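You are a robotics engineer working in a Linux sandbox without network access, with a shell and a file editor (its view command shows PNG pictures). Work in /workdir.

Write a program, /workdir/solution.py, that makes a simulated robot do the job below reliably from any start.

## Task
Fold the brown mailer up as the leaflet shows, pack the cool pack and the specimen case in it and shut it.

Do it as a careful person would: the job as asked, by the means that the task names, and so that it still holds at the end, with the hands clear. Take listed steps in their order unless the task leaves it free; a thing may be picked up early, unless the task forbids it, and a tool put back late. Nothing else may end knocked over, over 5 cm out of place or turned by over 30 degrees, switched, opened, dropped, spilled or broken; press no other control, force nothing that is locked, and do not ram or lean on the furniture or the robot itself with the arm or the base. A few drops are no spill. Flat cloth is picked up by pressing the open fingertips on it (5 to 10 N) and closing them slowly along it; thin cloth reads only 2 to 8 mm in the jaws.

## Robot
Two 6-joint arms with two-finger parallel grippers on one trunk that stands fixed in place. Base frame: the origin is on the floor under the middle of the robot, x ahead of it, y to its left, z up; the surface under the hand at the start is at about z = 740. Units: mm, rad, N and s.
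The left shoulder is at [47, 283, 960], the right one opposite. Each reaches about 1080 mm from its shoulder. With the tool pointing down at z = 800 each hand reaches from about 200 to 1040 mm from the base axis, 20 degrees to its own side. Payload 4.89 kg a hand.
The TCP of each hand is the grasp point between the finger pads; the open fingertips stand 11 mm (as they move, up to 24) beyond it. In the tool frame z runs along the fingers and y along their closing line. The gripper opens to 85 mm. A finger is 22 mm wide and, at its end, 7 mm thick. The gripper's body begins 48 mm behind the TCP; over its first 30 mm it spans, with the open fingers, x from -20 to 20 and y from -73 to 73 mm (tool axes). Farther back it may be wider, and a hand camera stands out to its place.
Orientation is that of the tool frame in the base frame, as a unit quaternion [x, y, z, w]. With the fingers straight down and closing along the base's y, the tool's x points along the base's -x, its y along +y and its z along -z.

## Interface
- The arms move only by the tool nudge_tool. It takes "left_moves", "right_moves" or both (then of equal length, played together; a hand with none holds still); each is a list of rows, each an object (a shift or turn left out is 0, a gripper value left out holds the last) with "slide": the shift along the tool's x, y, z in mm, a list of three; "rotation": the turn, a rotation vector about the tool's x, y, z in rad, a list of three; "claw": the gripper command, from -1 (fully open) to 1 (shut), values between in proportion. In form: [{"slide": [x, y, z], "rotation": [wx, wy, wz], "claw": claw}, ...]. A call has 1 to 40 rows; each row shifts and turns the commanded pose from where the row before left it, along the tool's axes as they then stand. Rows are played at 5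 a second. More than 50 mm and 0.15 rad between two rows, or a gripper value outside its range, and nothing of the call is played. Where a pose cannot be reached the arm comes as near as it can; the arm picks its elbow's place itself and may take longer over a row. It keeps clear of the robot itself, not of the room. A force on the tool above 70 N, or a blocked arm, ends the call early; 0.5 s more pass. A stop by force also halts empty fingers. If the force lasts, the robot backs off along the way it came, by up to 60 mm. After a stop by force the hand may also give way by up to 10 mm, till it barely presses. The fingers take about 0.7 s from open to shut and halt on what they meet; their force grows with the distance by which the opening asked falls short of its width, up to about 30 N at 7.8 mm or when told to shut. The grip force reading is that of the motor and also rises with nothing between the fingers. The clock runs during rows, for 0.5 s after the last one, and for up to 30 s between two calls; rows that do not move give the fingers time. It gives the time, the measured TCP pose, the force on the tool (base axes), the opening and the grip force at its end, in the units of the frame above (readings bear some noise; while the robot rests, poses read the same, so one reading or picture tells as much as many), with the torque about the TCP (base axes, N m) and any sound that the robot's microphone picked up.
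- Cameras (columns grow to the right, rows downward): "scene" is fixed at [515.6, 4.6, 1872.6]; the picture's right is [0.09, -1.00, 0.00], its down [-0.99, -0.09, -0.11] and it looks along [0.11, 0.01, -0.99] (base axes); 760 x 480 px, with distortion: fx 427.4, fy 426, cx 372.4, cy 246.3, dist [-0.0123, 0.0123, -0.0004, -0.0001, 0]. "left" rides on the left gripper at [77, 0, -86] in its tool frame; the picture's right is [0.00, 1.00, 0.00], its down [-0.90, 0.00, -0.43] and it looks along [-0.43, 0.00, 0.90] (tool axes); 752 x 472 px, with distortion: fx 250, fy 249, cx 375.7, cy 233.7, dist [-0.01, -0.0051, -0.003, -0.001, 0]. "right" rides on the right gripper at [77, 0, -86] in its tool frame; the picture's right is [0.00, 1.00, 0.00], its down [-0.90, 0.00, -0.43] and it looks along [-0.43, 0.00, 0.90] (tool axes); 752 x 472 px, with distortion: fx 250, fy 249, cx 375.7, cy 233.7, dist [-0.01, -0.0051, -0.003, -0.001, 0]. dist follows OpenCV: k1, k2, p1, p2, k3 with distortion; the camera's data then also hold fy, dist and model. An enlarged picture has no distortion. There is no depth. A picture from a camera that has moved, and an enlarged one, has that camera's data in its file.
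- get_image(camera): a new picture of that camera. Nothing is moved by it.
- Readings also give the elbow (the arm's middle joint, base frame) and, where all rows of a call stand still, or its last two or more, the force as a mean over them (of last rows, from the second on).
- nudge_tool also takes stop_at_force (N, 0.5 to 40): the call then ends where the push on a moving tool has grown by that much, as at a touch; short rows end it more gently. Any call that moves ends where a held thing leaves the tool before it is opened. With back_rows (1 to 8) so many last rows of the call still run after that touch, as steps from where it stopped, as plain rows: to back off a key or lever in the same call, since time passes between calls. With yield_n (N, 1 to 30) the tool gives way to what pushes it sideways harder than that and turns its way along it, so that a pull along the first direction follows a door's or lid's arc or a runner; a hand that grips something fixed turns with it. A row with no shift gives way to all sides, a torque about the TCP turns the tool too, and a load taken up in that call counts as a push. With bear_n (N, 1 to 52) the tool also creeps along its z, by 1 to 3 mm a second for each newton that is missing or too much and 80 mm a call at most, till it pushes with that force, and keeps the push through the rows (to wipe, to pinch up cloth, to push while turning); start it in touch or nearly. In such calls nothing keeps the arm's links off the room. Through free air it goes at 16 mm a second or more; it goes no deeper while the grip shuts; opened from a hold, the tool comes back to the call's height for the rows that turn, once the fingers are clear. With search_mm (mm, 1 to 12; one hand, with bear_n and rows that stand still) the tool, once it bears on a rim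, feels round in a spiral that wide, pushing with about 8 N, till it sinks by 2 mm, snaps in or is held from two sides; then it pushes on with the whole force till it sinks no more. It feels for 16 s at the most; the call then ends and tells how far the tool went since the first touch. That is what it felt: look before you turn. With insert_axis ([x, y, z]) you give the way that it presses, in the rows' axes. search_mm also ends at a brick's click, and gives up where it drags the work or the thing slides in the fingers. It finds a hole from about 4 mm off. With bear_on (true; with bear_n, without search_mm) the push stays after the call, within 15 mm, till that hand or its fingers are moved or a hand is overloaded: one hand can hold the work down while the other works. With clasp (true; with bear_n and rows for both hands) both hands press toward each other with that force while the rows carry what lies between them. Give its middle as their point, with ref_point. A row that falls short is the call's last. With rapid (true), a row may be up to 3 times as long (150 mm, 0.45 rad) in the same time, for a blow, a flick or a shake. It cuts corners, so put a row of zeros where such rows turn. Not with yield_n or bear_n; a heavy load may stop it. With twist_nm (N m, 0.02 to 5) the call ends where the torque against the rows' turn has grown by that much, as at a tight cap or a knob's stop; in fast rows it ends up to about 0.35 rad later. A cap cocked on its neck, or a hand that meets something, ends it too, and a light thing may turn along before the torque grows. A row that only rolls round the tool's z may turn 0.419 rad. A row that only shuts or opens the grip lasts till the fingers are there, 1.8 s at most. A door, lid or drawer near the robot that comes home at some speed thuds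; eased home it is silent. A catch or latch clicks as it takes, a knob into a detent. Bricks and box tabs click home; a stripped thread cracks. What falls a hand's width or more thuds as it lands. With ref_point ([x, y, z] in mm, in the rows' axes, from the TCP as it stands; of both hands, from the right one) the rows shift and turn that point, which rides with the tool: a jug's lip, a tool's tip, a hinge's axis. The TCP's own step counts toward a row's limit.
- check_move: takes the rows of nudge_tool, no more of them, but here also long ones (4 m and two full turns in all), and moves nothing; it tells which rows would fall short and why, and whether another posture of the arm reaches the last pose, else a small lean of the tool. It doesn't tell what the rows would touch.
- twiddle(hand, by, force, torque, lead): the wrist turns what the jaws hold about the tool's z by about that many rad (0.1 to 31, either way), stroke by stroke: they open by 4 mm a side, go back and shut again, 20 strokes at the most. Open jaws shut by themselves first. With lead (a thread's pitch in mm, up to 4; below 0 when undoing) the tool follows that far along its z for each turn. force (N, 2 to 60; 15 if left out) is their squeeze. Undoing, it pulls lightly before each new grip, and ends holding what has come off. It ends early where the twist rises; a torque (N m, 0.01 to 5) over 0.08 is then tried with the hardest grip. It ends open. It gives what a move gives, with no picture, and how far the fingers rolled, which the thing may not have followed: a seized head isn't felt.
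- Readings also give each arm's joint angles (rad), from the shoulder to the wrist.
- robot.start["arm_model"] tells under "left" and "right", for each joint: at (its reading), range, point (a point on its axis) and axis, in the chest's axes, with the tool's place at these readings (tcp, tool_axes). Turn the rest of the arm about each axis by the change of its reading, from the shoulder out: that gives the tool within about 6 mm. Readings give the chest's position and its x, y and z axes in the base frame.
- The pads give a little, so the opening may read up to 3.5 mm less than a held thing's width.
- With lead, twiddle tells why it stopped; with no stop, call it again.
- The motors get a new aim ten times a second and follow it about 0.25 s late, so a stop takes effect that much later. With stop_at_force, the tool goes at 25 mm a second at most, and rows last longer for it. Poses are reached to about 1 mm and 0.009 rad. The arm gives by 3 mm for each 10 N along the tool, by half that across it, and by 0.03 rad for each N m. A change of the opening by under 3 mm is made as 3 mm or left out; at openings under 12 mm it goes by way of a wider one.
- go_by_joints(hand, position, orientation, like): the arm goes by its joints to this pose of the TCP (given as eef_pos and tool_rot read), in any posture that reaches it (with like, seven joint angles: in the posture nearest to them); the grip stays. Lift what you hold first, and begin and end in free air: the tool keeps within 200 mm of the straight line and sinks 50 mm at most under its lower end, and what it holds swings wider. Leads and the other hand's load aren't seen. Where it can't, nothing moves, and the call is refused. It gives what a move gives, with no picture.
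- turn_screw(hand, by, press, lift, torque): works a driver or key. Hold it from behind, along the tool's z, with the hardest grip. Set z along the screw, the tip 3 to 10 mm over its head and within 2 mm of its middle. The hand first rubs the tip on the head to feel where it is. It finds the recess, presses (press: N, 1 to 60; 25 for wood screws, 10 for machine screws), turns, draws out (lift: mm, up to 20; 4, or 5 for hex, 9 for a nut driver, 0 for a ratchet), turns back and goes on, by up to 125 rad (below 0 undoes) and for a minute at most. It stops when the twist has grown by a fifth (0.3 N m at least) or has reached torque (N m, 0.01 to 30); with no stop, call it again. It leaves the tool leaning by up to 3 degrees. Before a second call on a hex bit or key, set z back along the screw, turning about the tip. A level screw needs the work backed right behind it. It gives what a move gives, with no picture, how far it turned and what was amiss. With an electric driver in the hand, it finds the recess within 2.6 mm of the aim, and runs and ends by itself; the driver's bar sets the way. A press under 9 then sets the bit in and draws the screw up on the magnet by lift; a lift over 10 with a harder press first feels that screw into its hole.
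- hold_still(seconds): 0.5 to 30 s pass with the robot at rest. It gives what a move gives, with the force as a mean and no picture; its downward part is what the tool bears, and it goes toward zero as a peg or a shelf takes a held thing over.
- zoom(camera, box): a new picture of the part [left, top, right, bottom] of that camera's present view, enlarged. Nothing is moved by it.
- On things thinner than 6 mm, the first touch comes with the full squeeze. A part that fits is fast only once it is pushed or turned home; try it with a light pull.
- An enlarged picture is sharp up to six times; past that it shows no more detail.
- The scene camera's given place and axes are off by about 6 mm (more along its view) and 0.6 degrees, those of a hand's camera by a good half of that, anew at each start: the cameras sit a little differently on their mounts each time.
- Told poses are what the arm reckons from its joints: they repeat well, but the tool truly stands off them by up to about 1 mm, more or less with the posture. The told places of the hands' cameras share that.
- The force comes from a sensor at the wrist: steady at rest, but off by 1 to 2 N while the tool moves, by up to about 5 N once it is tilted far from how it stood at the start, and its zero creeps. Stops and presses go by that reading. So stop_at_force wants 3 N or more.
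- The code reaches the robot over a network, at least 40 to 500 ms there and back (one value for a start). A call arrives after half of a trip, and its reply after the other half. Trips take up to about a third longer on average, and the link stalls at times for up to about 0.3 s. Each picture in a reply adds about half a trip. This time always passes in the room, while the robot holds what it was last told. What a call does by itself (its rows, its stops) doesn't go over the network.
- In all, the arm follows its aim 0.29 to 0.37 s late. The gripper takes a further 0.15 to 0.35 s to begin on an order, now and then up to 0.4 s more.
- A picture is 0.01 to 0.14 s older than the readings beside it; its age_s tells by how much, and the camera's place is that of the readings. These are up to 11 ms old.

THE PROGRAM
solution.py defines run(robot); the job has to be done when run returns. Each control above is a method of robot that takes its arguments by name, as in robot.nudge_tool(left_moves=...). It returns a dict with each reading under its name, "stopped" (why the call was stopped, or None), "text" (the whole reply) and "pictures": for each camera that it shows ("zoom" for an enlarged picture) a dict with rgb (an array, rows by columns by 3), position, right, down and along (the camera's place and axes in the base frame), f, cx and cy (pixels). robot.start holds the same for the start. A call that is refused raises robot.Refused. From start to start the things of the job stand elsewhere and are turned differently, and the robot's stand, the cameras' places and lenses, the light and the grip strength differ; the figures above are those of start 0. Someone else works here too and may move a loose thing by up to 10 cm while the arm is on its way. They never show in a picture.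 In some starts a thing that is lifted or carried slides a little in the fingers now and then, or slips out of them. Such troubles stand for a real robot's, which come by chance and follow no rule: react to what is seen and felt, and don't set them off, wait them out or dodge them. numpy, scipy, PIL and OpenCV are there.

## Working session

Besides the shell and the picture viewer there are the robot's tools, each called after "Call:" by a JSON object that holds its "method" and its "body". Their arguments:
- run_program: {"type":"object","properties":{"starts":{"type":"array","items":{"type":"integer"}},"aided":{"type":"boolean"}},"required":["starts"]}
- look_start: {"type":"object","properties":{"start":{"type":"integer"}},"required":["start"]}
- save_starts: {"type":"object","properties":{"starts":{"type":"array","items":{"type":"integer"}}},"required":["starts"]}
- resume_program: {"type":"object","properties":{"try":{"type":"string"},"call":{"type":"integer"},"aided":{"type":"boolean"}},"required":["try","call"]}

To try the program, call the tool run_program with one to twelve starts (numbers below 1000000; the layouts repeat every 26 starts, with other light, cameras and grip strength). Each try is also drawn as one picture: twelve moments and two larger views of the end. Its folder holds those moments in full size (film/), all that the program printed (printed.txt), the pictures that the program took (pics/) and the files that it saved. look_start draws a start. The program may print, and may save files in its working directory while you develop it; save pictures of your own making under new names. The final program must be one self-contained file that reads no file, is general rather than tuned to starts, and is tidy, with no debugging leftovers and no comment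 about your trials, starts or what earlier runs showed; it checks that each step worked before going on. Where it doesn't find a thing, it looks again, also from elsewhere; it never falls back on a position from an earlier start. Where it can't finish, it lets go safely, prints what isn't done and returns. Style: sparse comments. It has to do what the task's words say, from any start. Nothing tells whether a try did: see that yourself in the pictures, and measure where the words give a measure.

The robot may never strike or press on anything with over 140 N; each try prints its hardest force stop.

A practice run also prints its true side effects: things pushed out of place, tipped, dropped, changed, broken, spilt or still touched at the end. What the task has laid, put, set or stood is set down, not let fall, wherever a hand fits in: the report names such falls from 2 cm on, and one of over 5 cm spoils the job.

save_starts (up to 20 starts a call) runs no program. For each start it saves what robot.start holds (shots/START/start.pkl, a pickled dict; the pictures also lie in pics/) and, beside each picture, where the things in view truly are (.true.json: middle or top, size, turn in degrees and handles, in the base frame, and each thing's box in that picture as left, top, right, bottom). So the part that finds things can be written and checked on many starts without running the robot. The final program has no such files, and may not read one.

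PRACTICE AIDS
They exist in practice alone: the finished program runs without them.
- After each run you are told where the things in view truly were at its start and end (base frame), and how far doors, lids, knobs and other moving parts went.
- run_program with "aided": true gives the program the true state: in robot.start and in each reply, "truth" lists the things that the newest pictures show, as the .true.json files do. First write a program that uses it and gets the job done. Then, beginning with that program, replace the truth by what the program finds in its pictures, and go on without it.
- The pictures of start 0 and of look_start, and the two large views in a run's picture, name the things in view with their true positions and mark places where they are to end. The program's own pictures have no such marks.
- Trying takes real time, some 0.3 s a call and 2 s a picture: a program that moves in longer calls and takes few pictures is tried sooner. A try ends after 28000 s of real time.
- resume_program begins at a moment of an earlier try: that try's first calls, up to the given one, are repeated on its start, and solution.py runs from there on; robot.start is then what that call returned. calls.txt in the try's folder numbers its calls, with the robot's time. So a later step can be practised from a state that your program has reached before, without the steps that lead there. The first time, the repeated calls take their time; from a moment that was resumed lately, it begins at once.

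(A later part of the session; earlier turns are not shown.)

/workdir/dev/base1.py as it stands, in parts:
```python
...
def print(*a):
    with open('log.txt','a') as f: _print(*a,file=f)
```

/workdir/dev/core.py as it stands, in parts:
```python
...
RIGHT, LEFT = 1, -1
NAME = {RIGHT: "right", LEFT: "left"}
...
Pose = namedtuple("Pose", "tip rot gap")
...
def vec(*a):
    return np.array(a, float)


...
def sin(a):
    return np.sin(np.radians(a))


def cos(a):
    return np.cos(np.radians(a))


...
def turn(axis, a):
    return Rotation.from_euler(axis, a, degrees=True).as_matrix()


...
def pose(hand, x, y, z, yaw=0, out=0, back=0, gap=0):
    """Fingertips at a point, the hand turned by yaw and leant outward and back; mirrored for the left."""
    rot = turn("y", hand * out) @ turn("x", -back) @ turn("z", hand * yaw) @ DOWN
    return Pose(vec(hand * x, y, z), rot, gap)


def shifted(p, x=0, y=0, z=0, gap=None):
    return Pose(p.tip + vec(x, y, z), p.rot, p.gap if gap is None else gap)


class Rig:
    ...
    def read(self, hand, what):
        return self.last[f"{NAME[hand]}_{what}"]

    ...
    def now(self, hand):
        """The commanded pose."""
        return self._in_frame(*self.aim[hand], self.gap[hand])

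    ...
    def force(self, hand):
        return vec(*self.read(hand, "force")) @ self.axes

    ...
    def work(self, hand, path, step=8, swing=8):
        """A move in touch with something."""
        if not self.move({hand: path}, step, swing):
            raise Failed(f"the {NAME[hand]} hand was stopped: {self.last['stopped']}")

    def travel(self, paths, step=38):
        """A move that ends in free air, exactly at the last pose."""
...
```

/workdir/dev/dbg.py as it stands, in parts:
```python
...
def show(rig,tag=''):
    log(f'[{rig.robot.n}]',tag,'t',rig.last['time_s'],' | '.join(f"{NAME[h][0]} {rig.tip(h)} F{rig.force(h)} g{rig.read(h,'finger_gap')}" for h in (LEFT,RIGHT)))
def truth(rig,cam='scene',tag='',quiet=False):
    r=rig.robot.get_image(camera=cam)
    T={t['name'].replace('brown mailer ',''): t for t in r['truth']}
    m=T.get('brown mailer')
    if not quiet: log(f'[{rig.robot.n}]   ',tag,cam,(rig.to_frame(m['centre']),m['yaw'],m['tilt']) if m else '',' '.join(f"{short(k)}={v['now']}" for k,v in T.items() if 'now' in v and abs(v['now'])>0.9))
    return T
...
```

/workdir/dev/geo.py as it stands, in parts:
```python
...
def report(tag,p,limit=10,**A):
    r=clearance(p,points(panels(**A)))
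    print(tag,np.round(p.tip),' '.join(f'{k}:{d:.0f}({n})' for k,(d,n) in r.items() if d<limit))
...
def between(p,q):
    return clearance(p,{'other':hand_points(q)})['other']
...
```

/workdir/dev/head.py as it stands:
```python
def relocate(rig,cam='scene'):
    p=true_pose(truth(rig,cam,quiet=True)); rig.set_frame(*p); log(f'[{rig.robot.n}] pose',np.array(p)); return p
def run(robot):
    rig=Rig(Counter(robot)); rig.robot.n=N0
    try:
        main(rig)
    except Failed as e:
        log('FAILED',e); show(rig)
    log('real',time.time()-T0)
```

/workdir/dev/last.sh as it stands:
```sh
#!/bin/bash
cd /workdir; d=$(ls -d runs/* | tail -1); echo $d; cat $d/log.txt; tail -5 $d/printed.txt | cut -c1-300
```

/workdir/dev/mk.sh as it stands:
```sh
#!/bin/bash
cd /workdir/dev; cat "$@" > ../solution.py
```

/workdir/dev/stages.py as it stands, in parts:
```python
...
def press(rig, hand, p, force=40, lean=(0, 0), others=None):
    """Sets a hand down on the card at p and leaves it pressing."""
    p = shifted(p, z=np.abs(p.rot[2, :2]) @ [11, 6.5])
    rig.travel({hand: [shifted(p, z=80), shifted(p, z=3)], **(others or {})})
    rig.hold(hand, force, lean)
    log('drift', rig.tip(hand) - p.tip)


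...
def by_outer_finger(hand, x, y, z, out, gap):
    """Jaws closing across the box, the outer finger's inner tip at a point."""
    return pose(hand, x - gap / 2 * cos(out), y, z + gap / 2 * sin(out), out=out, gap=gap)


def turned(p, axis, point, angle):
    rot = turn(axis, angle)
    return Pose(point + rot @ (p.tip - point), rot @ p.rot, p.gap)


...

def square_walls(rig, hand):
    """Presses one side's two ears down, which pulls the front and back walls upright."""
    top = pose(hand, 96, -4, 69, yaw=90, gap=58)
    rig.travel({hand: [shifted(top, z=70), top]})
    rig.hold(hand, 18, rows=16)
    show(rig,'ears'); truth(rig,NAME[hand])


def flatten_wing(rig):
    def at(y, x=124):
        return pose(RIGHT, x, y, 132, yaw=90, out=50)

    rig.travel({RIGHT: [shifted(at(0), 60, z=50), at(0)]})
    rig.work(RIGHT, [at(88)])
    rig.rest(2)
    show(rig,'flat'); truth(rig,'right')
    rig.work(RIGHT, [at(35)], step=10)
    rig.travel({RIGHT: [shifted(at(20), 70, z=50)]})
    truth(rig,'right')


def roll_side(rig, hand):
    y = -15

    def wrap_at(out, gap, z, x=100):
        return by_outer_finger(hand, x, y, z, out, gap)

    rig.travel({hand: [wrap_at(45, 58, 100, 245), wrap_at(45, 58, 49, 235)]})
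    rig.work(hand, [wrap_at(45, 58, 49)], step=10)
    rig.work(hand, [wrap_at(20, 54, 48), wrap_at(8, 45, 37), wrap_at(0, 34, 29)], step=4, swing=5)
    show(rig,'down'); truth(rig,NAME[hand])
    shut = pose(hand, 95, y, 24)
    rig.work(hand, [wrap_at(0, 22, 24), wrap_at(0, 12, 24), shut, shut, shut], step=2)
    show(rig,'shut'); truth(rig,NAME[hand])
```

```bash
cd /workdir; ls runs; ls runs/030_start0 runs/030_start0/film; ls pics start0/pics; cat runs/030_start0/log.txt | tail -40; cat dev/rect.py; cat dev/sheet.py
```

```text
002_start0
003_start0
004_start0
005_start0
006_start0
007_start0
008_start0
009_start0
010_start0
011_start0
012_start0
013_start0
014_start0
015_start0
016_start0
017_start0
018_start0
019_start0
020_start0
021_start0
022_start0
023_start0
024_start0
025_start0
026_start0
027_start0
028_start0
029_start0
030_start0
runs/030_start0:
calls.txt
film
film.png
log.txt
pics
printed.txt
solution.py

runs/030_start0/film:
00_33s.png
01_50s.png
02_77s.png
03_96s.png
04_115s.png
05_144s.png
06_164s.png
07_197s.png
08_240s.png
09_278s.png
10_323s.png
11_358s.png
pics:

start0/pics:
000_left.json
000_left.png
000_right.json
000_right.png
000_scene.json
000_scene.png
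[98] pose [629.   6. -92.]
drift [-0.1 -1.8 -1.7]
[106] preload t 175.9 l [-20.2  13.1   5. ] F[-0.9 11.5 39.2] g0.0 | r [  30.2 -133.1   -3.6] F[  0.9 -23.4   5. ] g0.0
[107] lifted t 177.5 l [-20.4  13.2   5. ] F[-0.7 11.6 39. ] g0.0 | r [  30.6 -130.    14.1] F[  0.4 -19.1   0. ] g0.0
[114] pose [627.   7. -92.]
drift [ 0.   0.3 -0.2]
[119] ear t 215.1 l [-133.3   -9.5    5.7] F[-1.2 -7.1 28.6] g0.0 | r [65.7 35.8 26.2] F[-0.1 -0.1 -0.2] g0.0
[120]     right (array([0., 0., 1.]), -92.0, 0) lwt=1.2 rbe=143.7 liw=38.3 lbe=-1.2 bw=68.9 rlw=43.2 rwt=1.1 fw=77.5
[125] ear t 230.3 l [-133.3   -9.3    5.7] F[-0.8 -5.2 28.5] g0.0 | r [ 66.9 -36.3  25.6] F[0.2 0.8 0.2] g0.0
[126]     right (array([0., 0., 2.]), -92.0, 0) rfe=149.3 lwt=1.2 liw=38.3 fw=72.3 lbe=-1.2 rbe=83.0 rwt=1.1 bw=68.0 riw=39.2
drift [-0.1 -0.4 -0.8]
[137] ear t 257.2 l [-63.2  32.7  18.3] F[-1.9 -1.4 -0.6] g0.0 | r [133.2 -10.1   5. ] F[ 4.3 -7.2 30.3] g0.0
[138]     left (array([-0.,  1.,  1.]), -93.0, 0) rwt=1.1 lbe=144.0 riw=39.2 rfe=86.3 rbe=83.0 bw=71.9 lwt=1.2 fw=71.9
[144] ear t 272.5 l [-66.8 -36.3  26.3] F[-0.   0.7  0.6] g0.0 | r [133.2  -9.9   5. ] F[ 4.1 -6.6 30.4] g0.0
[145]     left (array([-0.,  1.,  1.]), -93.0, 0) lfe=152.3 rwt=1.1 riw=39.1 rfe=86.3 rbe=83.0 fw=72.2 lbe=83.1 lwt=1.2 bw=70.0 liw=38.3
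[150]     scene (array([-0.,  1.,  2.]), -93.0, 0) lfe=88.1 rlw=43.1 rfe=86.3 rbe=83.0 lbe=83.1 liw=38.3 riw=39.1 lwt=1.2 rwt=1.1
[151] pose [628.3   6.7 -92.6]
drift [-1.  -0.2 -2.6]
[156] pinched t 289.8 l [-177.8  -10.8   13.6] F[-0.3  4.4  0.1] g2.7 | r [4.9 7.9 2.8] F[ 3.4 -9.  35.2] g0.0
[157] 85 t 294.0 l [-99.6 -10.6  85.3] F[-1.3  1.7 -2.7] g2.7 | r [4.9 8.  2.8] F[ 2.6 -8.7 34.8] g0.0
[158]     left (array([-0.3, -0.3,  1. ]), -93.0, 0) liw=23.3 bw=69.9 low=84.4 lfe=88.1 fw=72.2 lbe=87.3 rbe=83.0 rfe=86.3
[163]     left (array([-0.3, -0.3,  1. ]), -93.0, 0) liw=31.9 rlw=43.1 low=39.1 lfe=88.1 bw=69.9 lbe=83.1 fw=72.2 rbe=83.0
drift [ 0.2 -0.9 -2. ]
[167] pinched t 311.5 l [-5.8  7.2  3.5] F[-2.3 -8.3 35.6] g0.0 | r [177.5  -9.3  12. ] F[-1.  -0.8 -1. ] g2.7
[168] 85 t 315.7 l [-5.7  7.3  3.5] F[-1.4 -8.  35.6] g0.0 | r [99.9 -9.5 84.1] F[ 2.4  1.2 -1.6] g3.0
[169]     right (array([-0.4,  0.7,  1. ]), -93.0, 0) riw=22.6 bw=69.8 row=85.1 rfe=87.8 fw=72.2 rbe=87.6 lbe=83.1 lfe=88.1 rlw=43.1 low=39.1
[174]     right (array([-0.4,  0.7,  1. ]), -93.0, 0) riw=32.8 rlw=43.1 row=39.7 rfe=86.3 bw=69.8 rbe=83.0 fw=72.2 lbe=83.1
[175] pose [629.   7. -93.]
[177] ears t 331.6 l [-96.5  -3.2  36.5] F[0.2 2.6 8.5] g64.2 | r [166.   -8.7 128. ] F[ 0.2  0.2 -0.7] g30.0
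[178]     left (array([0., 0., 2.]), -93.0, 0) lfe=87.8 lbe=83.1 low=30.1 liw=31.9 riw=32.8 rlw=43.1 fw=92.2 bw=89.2 lid=-1.9
[181] flat t 340.7 l [-96.7  -2.6  34.7] F[-1.6  1.4 18.1] g68.8 | r [124.1  87.7 132.2] F[ 0.7 -0.6 -2. ] g0.0
[182]     right (array([-4.4,  7.8,  3. ]), -87.0, 1) lfe=91.4 lbe=89.6 low=29.7 rlw=6.2 liw=31.9 riw=32.8 fw=92.2 bw=84.9 rbe=83.1
[185]     right (array([-4.4,  7.8,  1. ]), -87.0, 0) lfe=91.5 lbe=89.5 low=29.7 liw=31.9 fw=92.2 bw=87.0 lid=-1.4 riw=32.8 rlw=24.9
[188] down t 355.0 l [-95.5  -4.2  36.6] F[ 1.7 -1.2 17.7] g88.2 | r [ 81.  -14.2  36.2] F[-2.  -2.6 13.8] g36.5
[189]     right (array([-4.5,  8.8,  1. ]), -87.0, 0) rfe=89.6 riw=118.6 rwt=18.7 lfe=91.6 low=29.7 row=89.8 lbe=91.2 rbe=89.5 liw=31.9 fw=83.9 bw=76.5
[190] shut t 357.7 l [-95.8  -1.9  35.4] F[ 0.6  0.4 18.1] g87.8 | r [ 89.6 -14.   31. ] F[-12.8   0.1  13.4] g30.4
[191]     right (array([1.5, 9.1, 1. ]), -88.0, 0) rfe=89.5 riw=115.3 rwt=32.5 lfe=83.6 low=29.9 row=89.5 lbe=84.2 rbe=89.4 liw=31.9 fw=85.3
[192]     scene (array([1.5, 9.1, 1. ]), -88.0, 0) rfe=89.5 riw=115.3 rwt=32.7 lfe=83.6 low=29.9 row=89.5 lbe=84.2 liw=31.9 fw=85.3 rlw=71.3
real 737.7481429576874
import json, numpy as np, cv2
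from PIL import Image
def load(f):
    c=json.load(open(f.replace('.png','.json'))); c['rgb']=np.array(Image.open(f).convert('RGB')); return c
def proj(c,P):
    d=P-np.array(c['position']); z=d@np.array(c['along']); x=d@np.array(c['right'])/z; y=d@np.array(c['down'])/z
    k1,k2,p1,p2,k3=c.get('dist',[0]*5); r2=x*x+y*y; g=1+k1*r2+k2*r2*r2+k3*r2**3
    xd=x*g+2*p1*x*y+p2*(r2+2*x*x); yd=y*g+p1*(r2+2*y*y)+2*p2*x*y
    return np.stack([c['f']*xd+c['cx'],c.get('fy',c['f'])*yd+c['cy']],-1)
def rect(c,cen,yaw,ext,res,z=743):
    u=np.arange(ext[0],ext[1],res); v=np.arange(ext[3],ext[2],-res); U,W=np.meshgrid(u,v)
    a=np.radians(yaw); P=np.stack([cen[0]+U*np.cos(a)-W*np.sin(a),cen[1]+U*np.sin(a)+W*np.cos(a),U*0+z],-1)
    m=proj(c,P).astype(np.float32)
    return cv2.remap(c['rgb'],m[...,0],m[...,1],cv2.INTER_CUBIC)
def grid(im,ext,res,step=20):
    im=im.copy()
    for x in range(int(np.ceil(ext[0]/step)*step),int(ext[1]),step):
        X=int(round((x-ext[0])/res)); im[::4,X]=(0,0,255); cv2.putText(im,str(x),(X+1,10),0,0.35,(255,0,0))
    for y in range(int(np.ceil(ext[2]/step)*step)+step,int(ext[3]),step):
        Y=int(round((ext[3]-y)/res)); im[Y,::4]=(0,0,255); cv2.putText(im,str(y),(1,Y-1),0,0.35,(255,0,0))
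    return im
if __name__=='__main__':
    ext=(-240,240,-140,320)
    c=load('../runs/002_start0/pics/006_zoom.png')
    Image.fromarray(grid(rect(c,(743.2,31),-95.8,ext,0.4),ext,0.4)).save('/tmp/a.png')
import sys
from PIL import Image
out=sys.argv[1]; cols=int(sys.argv[2]); sc=float(sys.argv[3]); fs=sys.argv[4:]
w,h=int(760*sc),int(480*sc)
W=Image.new('RGB',(w*cols,h*((len(fs)+cols-1)//cols)))
for k,f in enumerate(fs): W.paste(Image.open(f).convert('RGB').resize((w,h),Image.LANCZOS),((k%cols)*w,(k//cols)*h))
W.save(out)
```

View /workdir/start0/pics/000_scene.png

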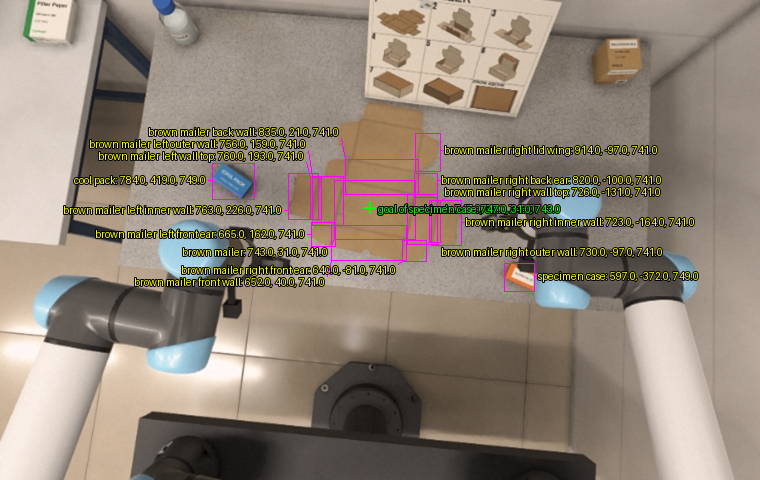

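View /workdir/runs/030_start0/film.png

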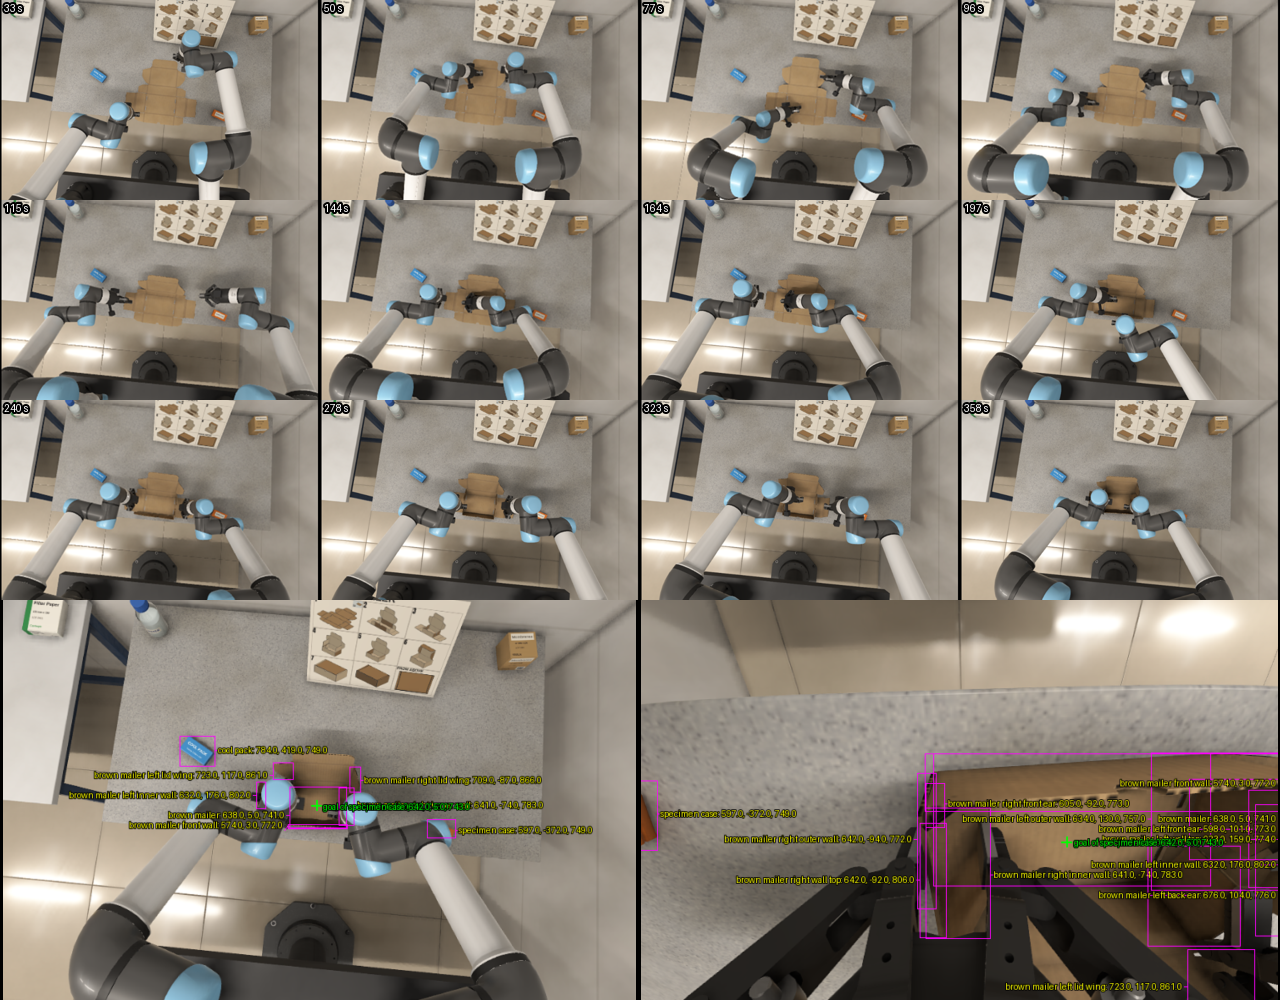

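```bash
cd /workdir; ls runs/030_start0/pics | tail -30; cat runs/030_start0/calls.txt | tail -40 | cut -c1-150; cat runs/030_start0/printed.txt | tail -20 | cut -c1-300
```

```text
173_left.json
173_left.png
181_left.json
181_left.png
186_scene.json
186_scene.png
187_scene.json
187_scene.png
195_left.json
195_left.png
200_left.json
200_left.png
207_right.json
207_right.png
212_right.json
212_right.png
213_scene.json
213_scene.png
216_left.json
216_left.png
221_right.json
221_right.png
224_right.json
224_right.png
228_right.json
228_right.png
230_right.json
230_right.png
231_scene.json
231_scene.png
153 282.7 s nudge_tool
154 284.4 s nudge_tool
155 286.2 s nudge_tool
156 289.8 s nudge_tool
157 294.0 s nudge_tool
158 294.1 s get_image
159 296.1 s nudge_tool
160 298.4 s nudge_tool
161 299.8 s nudge_tool
162 300.6 s nudge_tool
163 300.7 s get_image
164 303.5 s nudge_tool
165 305.1 s nudge_tool
166 307.8 s nudge_tool
167 311.5 s nudge_tool
168 315.7 s nudge_tool
169 315.8 s get_image
170 317.9 s nudge_tool
171 320.1 s nudge_tool
172 322.4 s nudge_tool
173 323.2 s nudge_tool
174 323.2 s get_image
175 323.3 s get_image
176 326.8 s nudge_tool
177 331.6 s nudge_tool
178 331.7 s get_image
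179 335.4 s nudge_tool
180 338.2 s nudge_tool
181 340.7 s hold_still
182 340.8 s get_image
183 342.7 s nudge_tool
184 343.9 s nudge_tool
185 343.9 s get_image
186 347.4 s nudge_tool
187 351.5 s nudge_tool
188 355.0 s nudge_tool
189 355.0 s get_image
190 357.7 s nudge_tool
191 357.7 s get_image
192 357.8 s get_image
```

```bash
cd /workdir; grep -h -E "fe=-|be=-[0-9][0-9]|fw=1[3-9]|bw=1[3-9]" runs/*/log.txt runs/*/printed.txt 2>/dev/null | cut -c1-220 | head -40; echo; grep -l -E "fw=1[4-9]" runs/*/log.txt; echo; tail -22 runs/026_start0/log.txt | cut -c1-220; echo; tail -22 runs/027_start0/log.txt | cut -c1-220
```

```text
[22]     right (array([-0.1,  0.3,  1. ]), -100.0, 0) fw=134.0
[85]     right (array([-0. ,  0.3,  1. ]), -91.0, 0) fw=131.9 rwt=1.2 liw=35.2 riw=43.9
[107]     scene (array([-3. , -1.7,  1. ]), -92.0, 0) rlw=45.5 liw=45.5 lfe=1.4 llw=-58.3 rwt=1.2 lid=-4.5 riw=43.9 bw=133.4
[124]    peak 135 0 10 right (array([ 0. , -0.3,  1. ]), -91.0, 0) fw=133.4 rwt=1.2 liw=35.2 riw=43.9
[128]    peak 135 0 3 right (array([ 0. , -0.3,  1. ]), -91.0, 0) fw=133.0 rwt=1.2 liw=35.2 riw=43.9
[133]    peak 135 12 10 right (array([ 0. , -0.3,  1. ]), -91.0, 0) fw=134.1 rwt=1.2 liw=35.2 riw=43.9
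[137]    peak 142 0 10 right (array([ 0. , -0.3,  1. ]), -91.0, 0) fw=138.8 rfe=-7.1 lfe=-7.1 rwt=1.2 liw=35.2 riw=43.9
[139]    rest right (array([ 0. , -0.3,  1. ]), -91.0, 0) fw=80.6 rfe=-1.0 lfe=-1.0 liw=35.2 llw=42.2
[141]    peak 150 0 10 right (array([ 0. , -0.3,  1. ]), -91.0, 0) fw=143.3 rfe=-16.8 lfe=-16.8 rwt=1.2 liw=35.2
[143]    rest right (array([ 0. , -0.3,  1. ]), -91.0, 0) fw=82.2 rfe=-5.9 lfe=-5.9 liw=35.2 llw=42.2
[145]    later right (array([ 0. , -0.3,  1. ]), -91.0, 0) fw=82.2 rfe=-5.9 lfe=-5.9 liw=35.2 llw=42.2
[125]    peak 135 25 10 right (array([ 0. , -0.3,  1. ]), -91.0, 0) fw=133.5 rwt=1.2 liw=35.2 riw=43.9
[130]    peak 135 25 10 right (array([ 0. , -0.3,  1. ]), -91.0, 0) fw=134.0 rwt=1.2 liw=35.2 riw=43.9
[135]    peak 135 30 10 right (array([ 0. , -1.3,  1. ]), -91.0, 0) fw=133.9 rwt=1.1 liw=35.2 riw=43.9
[73]     scene (array([-4. , -2.1,  2. ]), -91.0, 0) rlw=43.0 lbe=-1.4 lfe=1.4 lid=3.5 bw=134.1
[59]     left (array([0., 0., 1.]), -91.0, 0) bw=18.5 rbe=33.3
[65]     scene (array([-7.2, -4.5,  1. ]), -92.0, 0) rlw=34.0 lbe=-1.2 lfe=1.4 lid=3.3 bw=130.2

runs/021_start0/log.txt

[165] pose [631.3   7.7 -92. ]
[169] ears t 319.4 l [-95.6   0.6  55.1] F[-0.1  0.6  5.5] g63.5 | r [164.6  -9.5 127.9] F[-0.3 -0.2 -0.4] g30.0
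[170]     left (array([-0.4,  0.7,  1. ]), -92.0, 0) lfe=89.2 lbe=83.6 riw=31.6 lwt=10.1 rlw=43.9 liw=31.4 fw=88.9 bw=85.1
[172] ears 50 t 323.7 l [-95.4  -1.7  50. ] F[ 0.4 -5.9 19.6] g54.3 | r [164.7  -9.9 128.1] F[-0.3 -0.  -0.2] g30.0
[173]     left (array([-0.4,  0.7,  2. ]), -92.0, 0) lfe=89.0 lbe=83.8 riw=31.6 lwt=10.1 rlw=43.9 liw=31.4 fw=92.2 bw=88.2 lid=-1.1
[175] ears 38 t 328.1 l [-96.2   2.3  37.1] F[ 0.9 -3.1 20. ] g45.6 | r [164.7  -9.8 128.1] F[-0.3  0.4 -0.4] g30.0
[176]     left (array([-0.4,  0.7,  2. ]), -92.0, 0) lbe=83.1 lfe=88.6 riw=31.6 lwt=10.1 rlw=43.8 liw=31.3 bw=91.3 fw=92.2 lid=-7.7
[178] ears 26 t 331.8 l [-95.7   0.4  32.6] F[-0.4  0.1 19.8] g59.7 | r [164.7  -9.8 128.1] F[-0.6  0.3 -0.3] g30.0
[179]     left (array([-0.4,  0.7,  2. ]), -92.0, 0) lfe=88.9 lbe=83.3 riw=31.6 lwt=10.1 rlw=43.8 liw=31.3 fw=91.1 bw=89.7 lid=-5.5
[181] 140 t 336.4 l [-95.4   0.2  32.9] F[-0.6 -7.2 22.3] g60.0 | r [121.  -14.9  71.6] F[4.3 1.  3.5] g59.3
[182]     right (array([-0.4,  0.7,  1. ]), -92.0, 0) rwt=5.7 riw=61.0 lfe=89.4 lbe=83.7 row=64.5 rfe=88.2 lwt=10.1 rbe=87.0 rlw=98.3 liw=31.3
[183] 100 t 338.7 l [-95.9   1.1  32.7] F[ 0.3 -0.5 21.7] g60.0 | r [ 81.4 -14.3  72.9] F[5.  0.1 5.6] g61.6
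[184]     right (array([-8.4,  0.4,  1. ]), -92.0, 0) riw=52.0 lfe=97.4 lbe=90.3 row=79.8 rfe=89.0 rbe=88.5 lwt=10.1 rlw=145.8 liw=31.2
   # 185 nudge_tool ['stopped in row 5 (right hand): the held thing left the tool; the commanded pose is now the measured one']
FAILED the right hand was stopped: stopped in row 5 (right hand): the held thing left the tool; the commanded pose is now the measured one
[185]  t 341.0 l [-95.6   0.7  32.8] F[ 1.5 -0.7 20.1] g60.0 | r [ 74.4 -14.8  60.6] F[1.6 1.4 1.8] g56.6
real 325.54466700553894

[153]     right (array([0., 1., 1.]), -88.0, 0) riw=23.1 row=84.6 rfe=87.6 fw=72.3 lfe=88.2 low=39.4 rbe=4.5 liw=32.3
[158]     right (array([0., 1., 2.]), -88.0, 0) riw=32.9 row=39.5 rfe=87.3 fw=72.3 lfe=88.2 liw=32.3 low=39.4 rbe=4.5
[159] pose [634.    4.  -88.2]
[161] ears t 325.2 l [-95.5   1.3  32.4] F[0.  0.5 4.8] g71.1 | r [164.9 -11.1 127.2] F[-0.3  0.3 -0.1] g30.0
[162]     left (array([0., 0., 1.]), -88.0, 0) low=39.3 lfe=88.6 liw=32.3 riw=32.9 fw=92.2 row=39.2 rfe=88.1 rbe=4.5
[165] 140 t 331.2 l [-95.2   1.2  30.4] F[ 1.4  0.7 20.1] g73.3 | r [119.3 -14.9  70.9] F[ 1.1 -0.2 -1.1] g58.5
[166]     right (array([0., 0., 2.]), -88.0, 0) rwt=4.8 low=39.3 riw=56.9 lfe=88.5 row=70.6 rfe=89.0 liw=32.3 fw=92.2 rbe=4.5
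[167] 100 t 332.9 l [-95.2   1.2  30.3] F[ 1.4  0.4 19.8] g73.3 | r [ 79.9 -14.7  70.8] F[ 1.   0.3 -0.8] g58.5
[168]     right (array([0., 0., 2.]), -88.0, 0) rwt=4.8 riw=56.4 low=39.3 lfe=88.5 row=90.0 rfe=89.6 liw=32.3 fw=92.2 rbe=4.5
[169] over t 334.6 l [-95.2   1.1  30.3] F[ 1.3  0.2 19.6] g73.3 | r [ 75.2 -15.   59.2] F[-0.6  1.3  0.7] g55.5
[170]     right (array([0., 0., 2.]), -88.0, 0) riw=80.1 rwt=10.6 low=39.3 lfe=88.5 row=90.3 rfe=89.8 liw=32.3 fw=92.2 rbe=4.5
[171] down t 337.1 l [-95.4   0.8  30.5] F[ 1.  -1.5 20.2] g73.7 | r [ 82.4 -15.1  30.6] F[-0.3  0.6  1.8] g33.8
[172]     right (array([0., 0., 1.]), -88.0, 0) riw=130.3 rwt=10.9 row=90.4 rfe=90.0 low=39.3 lfe=88.5 liw=32.3 fw=91.6 rbe=4.5
[173] 22 t 339.6 l [-95.4   0.8  30.5] F[ 0.8 -1.4 20. ] g73.7 | r [ 87.9 -15.2  26.2] F[-2.5 -0.2  4.8] g22.8
[174]     right (array([0., 0., 1.]), -88.0, 0) riw=137.3 rwt=19.0 row=90.5 rfe=90.1 low=39.3 lfe=88.5 liw=32.3 fw=91.6 rbe=4.5
[175] shut t 341.6 l [-95.4   0.8  30.5] F[ 0.8 -1.4 20.1] g73.7 | r [ 93.  -15.9  25.5] F[-2.7 -0.7  1.8] g12.9
[176]     right (array([-0., -1.,  1.]), -89.0, 0) riw=129.7 rwt=43.3 row=90.6 rfe=90.3 low=39.3 lfe=88.3 liw=32.3 fw=91.5 rbe=4.5
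[177] pushed t 343.6 l [-95.4   0.8  30.7] F[ 1.1 -0.6 19.3] g73.7 | r [ 95.2 -15.8  23.8] F[ 2.  -7.5 25.5] g9.1
[178]     right (array([-0., -1.,  1.]), -89.0, 0) riw=123.0 row=90.5 rwt=56.3 rfe=89.9 low=39.3 lfe=88.3 liw=32.3 fw=91.5 rbe=4.5
[181]     right (array([-0., -1.,  2.]), -89.0, 0) low=39.3 lfe=88.1 liw=32.3 rwt=32.9 riw=92.7 row=81.8 rfe=89.3 fw=91.8 rbe=4.5
[182]     scene (array([-0., -1.,  2.]), -89.0, 0) low=39.3 lfe=88.1 liw=32.3 rwt=32.9 riw=92.6 row=81.8 fw=91.8 rbe=4.5
real 756.3500945568085
```

```bash
cd /workdir; ls runs/027_start0/pics | tail -24 | grep png; ls runs/026_start0/pics | grep png | tail; python3 dev/sheet.py /tmp/a.png 2 0.9 runs/030_start0/pics/216_left.png runs/030_start0/pics/221_right.png runs/030_start0/pics/224_right.png runs/030_start0/pics/228_right.png
```

```text
193_right.png
194_scene.png
197_left.png
201_right.png
203_right.png
205_right.png
208_right.png
210_right.png
212_right.png
214_right.png
217_right.png
218_scene.png
204_right.png
205_scene.png
210_left.png
213_left.png
216_left.png
220_left.png
223_right.png
225_right.png
```

View /tmp/a.png

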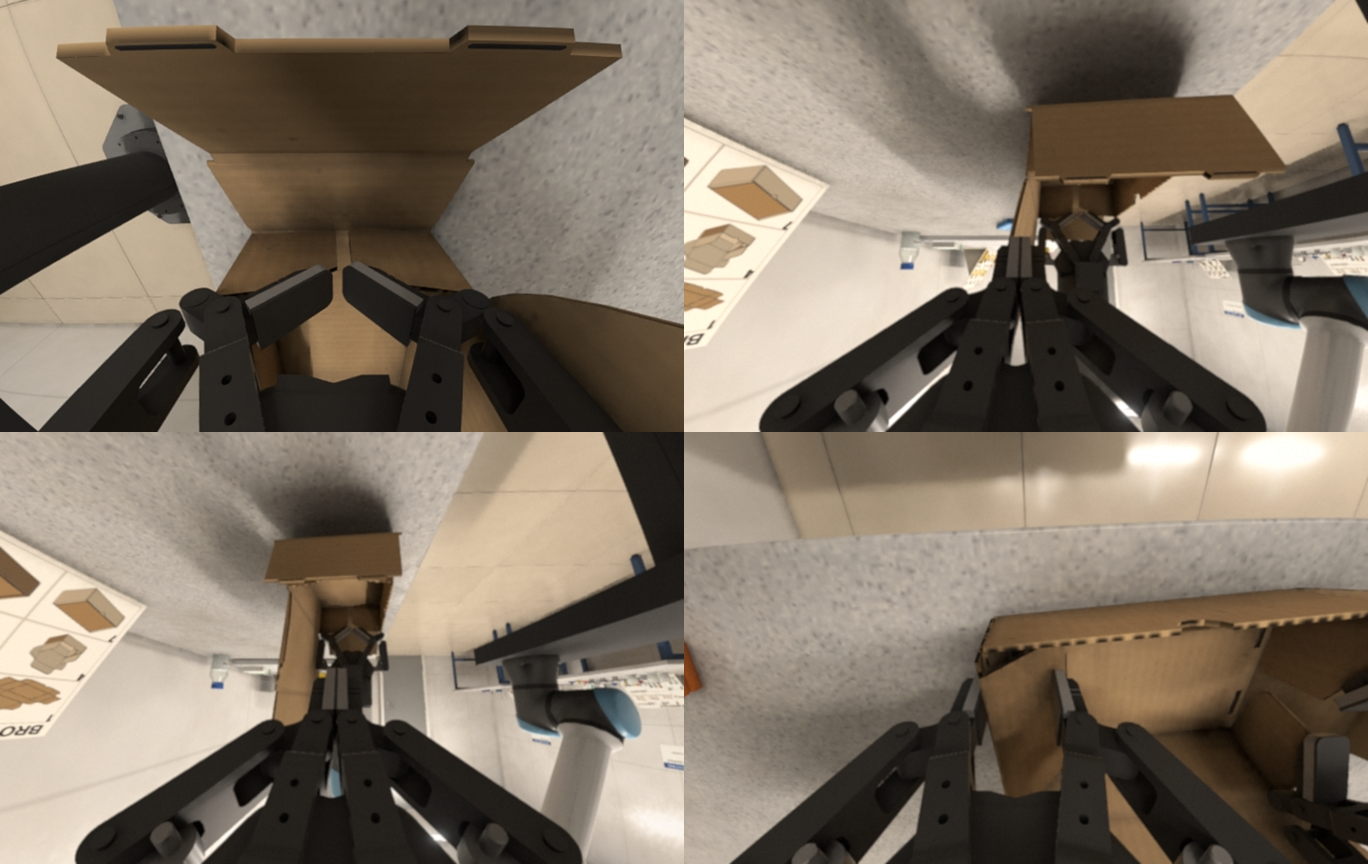

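```bash
cd /workdir
cat > /tmp/g.py <<'E'
exec(open('/workdir/dev/geo.py').read())
def bof(hand,x,y,z,out,gap,back=0):
    p=pose(hand,x,y,z,out=out,gap=gap)
    rot=turn('x',-back)@p.rot
    side=turn('x',-back)@vec(-hand*cos(out),0,sin(out))
    return Pose(vec(hand*x,y,z)+side*gap/2,rot,gap)
base=dict(fw=72,bw=70,rfe=88,lfe=88,rbe=88,lbe=88,low=39,liw=32,rlw=43)
for back in (0,-15,-30):
    print('back',back)
    y=10 if back else -15
    for out,gap,z,x,row,riw in((45,58,49,235,39,32),(45,58,49,140,60,55),(45,58,49,100,90,60),(20,54,48,100,90,85),(10,47,40,100,90,110)):
        report(f'{out} {gap} {x}',bof(1,x,y,z,out,gap,back),limit=12,row=row,riw=riw,**base)
sq=dict(base,fw=90,bw=88,row=90,rwt=90,riw=90)
for back,y,z in((-33,25,14.5),(-33,15,14.5),(-28,15,10)):
    p=pose(1,94.5,y,z,back=back,gap=11)
    report('palm',p,limit=15,**sq)
    for yaw in (90,-90):
        q=pose(-1,97,0,51,yaw=yaw,gap=30); print(yaw,between(p,q), between(bof(1,100,10,40,10,47,-15),q))
for yaw in (90,-90):
    report('sq0',pose(-1,97,0,64,yaw=yaw,gap=66),limit=15,**dict(base,row=90,riw=110))
    report('sq1',pose(-1,97,0,53,yaw=yaw,gap=30),limit=15,**sq)
E
python3 /tmp/g.py
```

```text
back 0
45 58 235 [214. -15.  70.] 
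45 58 140 [119. -15.  70.] row:11(pad-) riw:-5(pad+)
45 58 100 [ 79. -15.  70.] row:1(pad-) riw:-3(pad+) rfe:2(pad-)
20 54 100 [ 75. -15.  57.] row:1(pad-) riw:-4(pad+) rfe:2(pad-)
10 47 100 [ 77. -15.  44.] row:1(pad-) riw:-4(pad+) rfe:2(pad-)
back -15
45 58 235 [214.   5.  69.] 
45 58 140 [119.   5.  69.] row:10(pad-) riw:-5(pad+)
45 58 100 [79.  5. 69.] row:1(pad-) riw:-5(pad+) rbe:2(pad-)
20 54 100 [75.  8. 57.] row:1(pad-) riw:-4(pad+) rbe:2(pad-)
10 47 100 [77.  9. 44.] row:1(pad-) riw:-4(pad+) rfe:11(pad-) rbe:2(pad-)
back -30
45 58 235 [214.  -0.  67.] 
45 58 140 [119.  -0.  67.] row:10(pad-) riw:-5(pad+)
45 58 100 [79. -0. 67.] row:1(pad-) riw:-5(pad+) rbe:2(pad-)
20 54 100 [75.  5. 56.] row:1(pad-) riw:-5(pad+) rbe:2(pad-)
10 47 100 [77.  8. 44.] row:1(pad-) riw:-4(pad+) rfe:9(pad-) rbe:2(pad-)
palm [94. 25. 14.] fw:10(cam) row:-5(link-1) riw:-5(link+1) rfe:1(link-1) rbe:2(pad-) table:9(pad+)
90 (np.float64(94.13911481071261), 'wrist') (np.float64(82.76118772172542), 'knuckle+')
-90 (np.float64(44.720833380319604), 'wrist') (np.float64(23.141398147660695), 'knuckle+')
palm [94. 15. 14.] row:-5(link-1) riw:-5(link+1) rfe:-1(link-1) rbe:2(pad-) table:9(pad+)
90 (np.float64(94.95553635590838), 'wrist') (np.float64(82.76118772172542), 'knuckle+')
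-90 (np.float64(46.93696810049168), 'knuckle+') (np.float64(23.141398147660695), 'knuckle+')
palm [94. 15. 10.] fw:15(cam) row:-5(link-1) riw:-5(link+1) rfe:-1(link-1) rbe:2(pad-) table:5(pad+)
90 (np.float64(94.0), 'wrist') (np.float64(82.76118772172542), 'knuckle+')
-90 (np.float64(44.14264371151093), 'wrist') (np.float64(23.141398147660695), 'knuckle+')
sq0 [-97.   0.  64.] lfe:-0(pad-) lbe:-1(pad+)
sq1 [-97.   0.  53.] lid:-1(knuckle+) lfe:-1(pad-) lbe:-2(pad+) llw:-1(knuckle+)
sq0 [-97.   0.  64.] lfe:-0(pad+) lbe:-1(pad-)
sq1 [-97.   0.  53.] lid:-1(knuckle-) lfe:-1(pad+) lbe:-2(pad-) llw:-1(knuckle-)
```

```bash
cd /workdir/dev; python3 - <<'E'
s=open('stages.py').read()
i=s.index('def square_walls')
s=s[:i]+'''def square_walls(rig, hand):
    """Draws one side's two ears down and together, which pulls the front and back walls upright."""
    def at(gap, z):
        return pose(hand, 97, 0, z, yaw=-90, gap=gap)

    rig.travel({hand: [pose(hand, 60, -20, 150, yaw=-45, gap=30), at(68, 130), at(68, 68)]})
    rig.work(hand, [at(66, 62), at(52, 57.5), at(40, 54), at(30, 51.5), at(30, 51.5)], step=1.5)
    show(rig,'ears'); truth(rig,NAME[hand])


def roll_side(rig, hand, square):
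    def wrap_at(out, gap, z, x=100):
        return turned(by_outer_finger(hand, x, 12, z, out, gap), "x", vec(0, 12, z), 15)

    def astride(gap, lean, z):
        return pose(hand, 94.5, 20, z, back=-lean, gap=gap)

    press(rig, -hand, pose(-hand, 6, 0, 3, out=25), 30, others={hand: [wrap_at(45, 58, 100, 245), wrap_at(45, 58, 49, 235)]})
    rig.work(hand, [wrap_at(45, 58, 49)], step=10)
    show(rig,'in'); truth(rig,NAME[hand])
    rig.work(hand, [wrap_at(20, 54, 48), wrap_at(10, 47, 41)], step=4, swing=5)
    show(rig,'over'); truth(rig,NAME[hand])
    if square:
        rig.travel({-hand: [shifted(rig.now(-hand), hand * -10, z=110)]})
        square_walls(rig, -hand)
    rig.work(hand, [wrap_at(0, 34, 29), wrap_at(0, 22, 25)], step=3, swing=5)
    show(rig,'down'); truth(rig,NAME[hand])
    rig.work(hand, [astride(11, 15, 25)] * 3, step=2)
    show(rig,'shut'); truth(rig,NAME[hand])
    rig.work(hand, [astride(11, 33, 22)], step=3, swing=4)
    show(rig,'leant'); truth(rig,NAME[hand])
    for z in (17, 13, 10, 7):
        rig.work(hand, [astride(11, 33, z)], step=2)
        show(rig,f'palm {z}'); truth(rig,NAME[hand])
        if rig.force(hand)[2] > 40:
            break
    rig.work(hand, [astride(11, 33, 20), astride(24, 33, 20)], step=4)
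    rig.travel({hand: [shifted(astride(24, 33, 20), y=-60 * sin(33), z=60 * cos(33)), pose(hand, 200, -40, 160, gap=24)],
                -hand: [shifted(rig.now(-hand), z=110)]})
    truth(rig,NAME[hand]); truth(rig)
'''
open('stages.py','w').write(s)
E
cat > t1.py <<'E'
def main(rig):
    p=relocate(rig)
    roll_side(rig,RIGHT,True)
N0=174
E
./mk.sh core.py dbg.py stages.py head.py t1.py
```

```text
(no output)
```

Call:
{"method": "resume_program", "body": {"try": "030_start0", "call": 174, "aided": true}}

```text
start 0: the program ran to its end; ended at 376 s after 32 calls; force stops 0; side effects: specimen box right side is still touched; specimen box right inner is still touched; picture: runs/031_start0/film.png
truly, at the start (base frame, mm): brown mailer middle [743.0, 31.0, 741.0], turned -96.0 degrees; cool pack middle [784.0, 419.0, 749.0], turned -119.0 degrees; brown mailer inside top [747.0, 31.0, 743.0], turned -96.0 degrees; specimen case middle [597.0, -372.0, 749.0], turned -109.0 degrees; brown mailer right inner wall middle [723.0, -164.0, 741.0], turned to 0.0 degrees (shut 90.0, open 0.0); brown mailer right wall top middle [726.0, -131.0, 741.0], turned to 0.0 degrees (shut 90.0, open 0.0); brown mailer right outer wall middle [730.0, -97.0, 741.0], turned to 0.0 degrees (shut 90.0, open 0.0); brown mailer right front ear middle [640.0, -81.0, 741.0], turned to -0.0 degrees (shut 90.0, open 0.0); brown mailer right back ear middle [820.0, -100.0, 741.0], turned to 0.0 degrees (shut 90.0, open 0.0); brown mailer left front ear middle [665.0, 162.0, 741.0], turned to -0.0 degrees (shut 90.0, open 0.0); brown mailer right lid wing middle [914.0, -97.0, 741.0], turned to 0.0 degrees (shut 90.0, open 0.0); brown mailer left inner wall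 middle [763.0, 226.0, 741.0], turned to 0.0 degrees (shut 90.0, open 0.0); brown mailer left wall top middle [760.0, 193.0, 741.0], turned to 0.0 degrees (shut 90.0, open 0.0); brown mailer front wall middle [652.0, 40.0, 741.0], turned to 0.0 degrees (shut 90.0, open 0.0); brown mailer left outer wall middle [756.0, 159.0, 741.0], turned to 0.0 degrees (shut 90.0, open 0.0); brown mailer back wall middle [835.0, 21.0, 741.0], turned to -0.0 degrees (shut 90.0, open 0.0)
truly, at the end (base frame, mm): brown mailer middle [546.0, -112.0, 864.0], turned -82.0 degrees; cool pack middle [784.0, 419.0, 749.0], turned -119.0 degrees; brown mailer inside top [550.0, -111.0, 863.0], turned -82.0 degrees; specimen case middle [597.0, -372.0, 749.0], turned -109.0 degrees; brown mailer right outer wall middle [575.0, -196.0, 915.0], turned to 89.6 degrees (shut 90.0, open 0.0); brown mailer right inner wall middle [577.0, -180.0, 917.0], turned to 116.6 degrees (shut 90.0, open 0.0); brown mailer right wall top middle [593.0, -183.0, 941.0], turned to 44.2 degrees (shut 90.0, open 0.0); brown mailer right front ear middle [544.0, -190.0, 937.0], turned to 89.5 degrees (shut 90.0, open 0.0); brown mailer left lid wing middle [661.0, 27.0, 885.0], turned to -0.7 degrees (shut 90.0, open 0.0); brown mailer left inner wall middle [561.0, 64.0, 874.0], turned to 31.9 degrees (shut 90.0, open 0.0); brown mailer right lid wing middle [680.0, -176.0, 954.0], turned to 37.8 degrees (shut 90.0, open 0.0); brown mailer front wall middle [507.0, -100.0, 923.0], turned to 82.3 degrees (shut 90.0, open 0.0); brown mailer back wall middle [617.0, -105.0, 852.0], turned to 82.3 degrees (shut 90.0, open 0.0); brown mailer left wall top middle [546.0, 42.0, 854.0], turned to -0.7 degrees (shut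 90.0, open 0.0); brown mailer lid middle [675.0, -78.0, 915.0], turned to -1.1 degrees (shut 90.0, open 0.0); brown mailer left back ear middle [582.0, -10.0, 841.0], turned to 82.7 degrees (shut 90.0, open 0.0)
truly, parts that move: brown mailer right inner wall turns from 90 (shut) to 0 (open) degrees: 0 at the start, 0 to 129.7 on the way, 116.6 at the end; brown mailer right wall top turns from 90 (shut) to 0 (open) degrees: 0 at the start, -1 to 57 on the way, 44.2 at the end; brown mailer right outer wall turns from 90 (shut) to 0 (open) degrees: 0 at the start, -0.1 to 91.4 on the way, 89.6 at the end; brown mailer right front ear turns from 90 (shut) to 0 (open) degrees: -0 at the start, -0 to 93.7 on the way, 89.5 at the end; brown mailer right back ear turns from 90 (shut) to 0 (open) degrees: 0 at the start, 0 to 143.8 on the way, 89.5 at the end; brown mailer left front ear turns from 90 (shut) to 0 (open) degrees: -0 at the start, -0 to 152.7 on the way, 86.9 at the end; brown mailer right lid wing turns from 90 (shut) to 0 (open) degrees: 0 at the start, 0 to 43.2 on the way, 37.8 at the end; brown mailer left inner wall turns from 90 (shut) to 0 (open) degrees: 0 at the start, 0 to 39.6 on the way, 31.9 at the end
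```

```bash
cd /workdir; dev/last.sh | cut -c1-230
```

```text
runs/031_start0
[175] pose [629.   7. -93.]
drift [-0.   0.5 -2.1]
[178] in t 331.3 l [-6.   0.5  3.6] F[-3.  -7.5 30.8] g0.0 | r [79.6  5.5 68.7] F[ 0.4 -0.1 -0.6] g58.5
[179]     right (array([0., 0., 1.]), -93.0, 0) rwt=6.2 riw=61.4 row=90.3 rbe=90.5 rfe=90.4 fw=72.2 bw=69.7 lfe=88.1 lbe=83.1 rlw=43.1 low=39.0
[180] over t 333.8 l [-6.   0.6  3.6] F[-2.2 -7.  30.5] g0.0 | r [76.1  9.7 47.2] F[ 0.4 -0.1  5.5] g46.7
[181]     right (array([0., 0., 1.]), -93.0, 0) riw=103.5 rwt=11.1 row=91.4 rbe=93.1 rfe=93.7 fw=72.2 bw=69.8 lfe=88.1 lbe=83.1 rlw=43.1 low=39.0
[185] ears t 358.1 l [-96.2   1.3  53.3] F[-0.   0.6  6. ] g29.6 | r [76.8 10.3 44.5] F[1.1 0.1 0.9] g46.7
[186]     left (array([0., 0., 1.]), -93.0, 0) riw=109.1 rwt=9.6 row=90.0 rbe=89.6 rfe=89.6 lbe=83.4 lfe=87.7 low=39.0 liw=31.9 rlw=38.3
   # 187 nudge_tool ['stopped in row 9 (right hand): the held thing left the tool; the commanded pose is now the measured one']
[188] down t 361.7 l [-96.7   1.1  54.1] F[-0.2  0.1  2.4] g29.3 | r [88.  11.4 26.4] F[-2.6  0.1  1.6] g23.6
[189]     right (array([0., 0., 1.]), -93.0, 0) riw=129.3 rwt=28.9 row=90.4 rbe=90.0 rfe=89.9 lbe=83.2 lfe=87.5 low=38.8 liw=31.9 rlw=37.8
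[190] shut t 363.9 l [-96.6   1.3  54.4] F[-0.6  0.4  3.5] g28.9 | r [95.  19.5 25.6] F[ 1.5 -1.  -0.8] g13.7
[191]     right (array([2.8, 4.2, 2. ]), -90.0, 0) riw=124.0 rwt=48.6 row=90.4 rbe=89.9 rfe=89.9 lbe=81.2 lfe=84.3 low=38.8 liw=31.9 rlw=37.8
[192] leant t 365.6 l [-96.6   1.2  54.5] F[-0.3  0.3  3.7] g28.9 | r [94.8 21.  25.9] F[1.6 1.8 6.4] g12.5
[193]     right (array([1.7, 5.1, 1. ]), -90.0, 0) riw=122.0 row=90.4 rwt=53.3 rfe=89.9 rbe=90.0 lbe=82.0 lfe=85.0 low=38.8 liw=31.9 rlw=37.8
[194] palm 17 t 366.9 l [-96.7   1.2  54.5] F[-0.8  0.1  3.5] g28.9 | r [94.7 20.5 20.6] F[ 4.4 -0.1  6.1] g12.2
[195]     right (array([1.8, 4.1, 1. ]), -90.0, 0) riw=121.3 row=90.4 rwt=54.6 rfe=89.9 rbe=90.0 lbe=82.0 lfe=85.1 low=38.8 liw=31.9 rlw=37.8
[196] palm 13 t 368.0 l [-96.7   1.2  54.5] F[-0.9  0.4  3.6] g28.9 | r [94.9 20.3 16.5] F[3.6 1.9 6.2] g12.2
[197]     right (array([1.8, 4.1, 1. ]), -90.0, 0) riw=121.1 row=90.4 rwt=55.3 rfe=89.9 rbe=90.0 lbe=82.1 lfe=85.1 low=38.8 liw=31.9 rlw=37.8
[198] palm 10 t 369.2 l [-96.6   1.1  54.5] F[-0.9  0.2  3.3] g28.9 | r [94.9 20.3 13.2] F[4.7 0.6 5.9] g12.2
[199]     right (array([1.8, 4.1, 1. ]), -90.0, 0) riw=120.6 row=90.4 rwt=56.3 rfe=89.9 rbe=90.0 lbe=82.1 lfe=85.1 low=38.8 liw=31.9 rlw=37.8
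[200] palm 7 t 370.3 l [-96.6   1.1  54.5] F[-0.7  0.2  3.4] g28.9 | r [94.9 20.1 12.6] F[ 5.7 -0.2 12. ] g12.2
[201]     right (array([1.8, 4.1, 1. ]), -90.0, 0) riw=120.0 row=90.4 rwt=57.0 rfe=90.0 rbe=90.0 lbe=82.1 lfe=85.1 low=38.8 liw=31.9 rlw=37.8
[205]     right (array([123.2, -76.7, 124. ]), -82.0, 38) row=89.6 riw=116.6 rwt=44.2 rfe=89.5 rbe=89.5 liw=31.9 rlw=37.8 fw=82.3 bw=82.3 lid=-1.1
[206]     scene (array([123.2, -76.7, 124. ]), -82.0, 38) row=89.6 riw=116.6 rwt=44.2 rfe=89.5 liw=31.9 rlw=37.8 fw=82.3 bw=82.3 lid=-1.1 lbe=82.7
real 462.82840609550476
```

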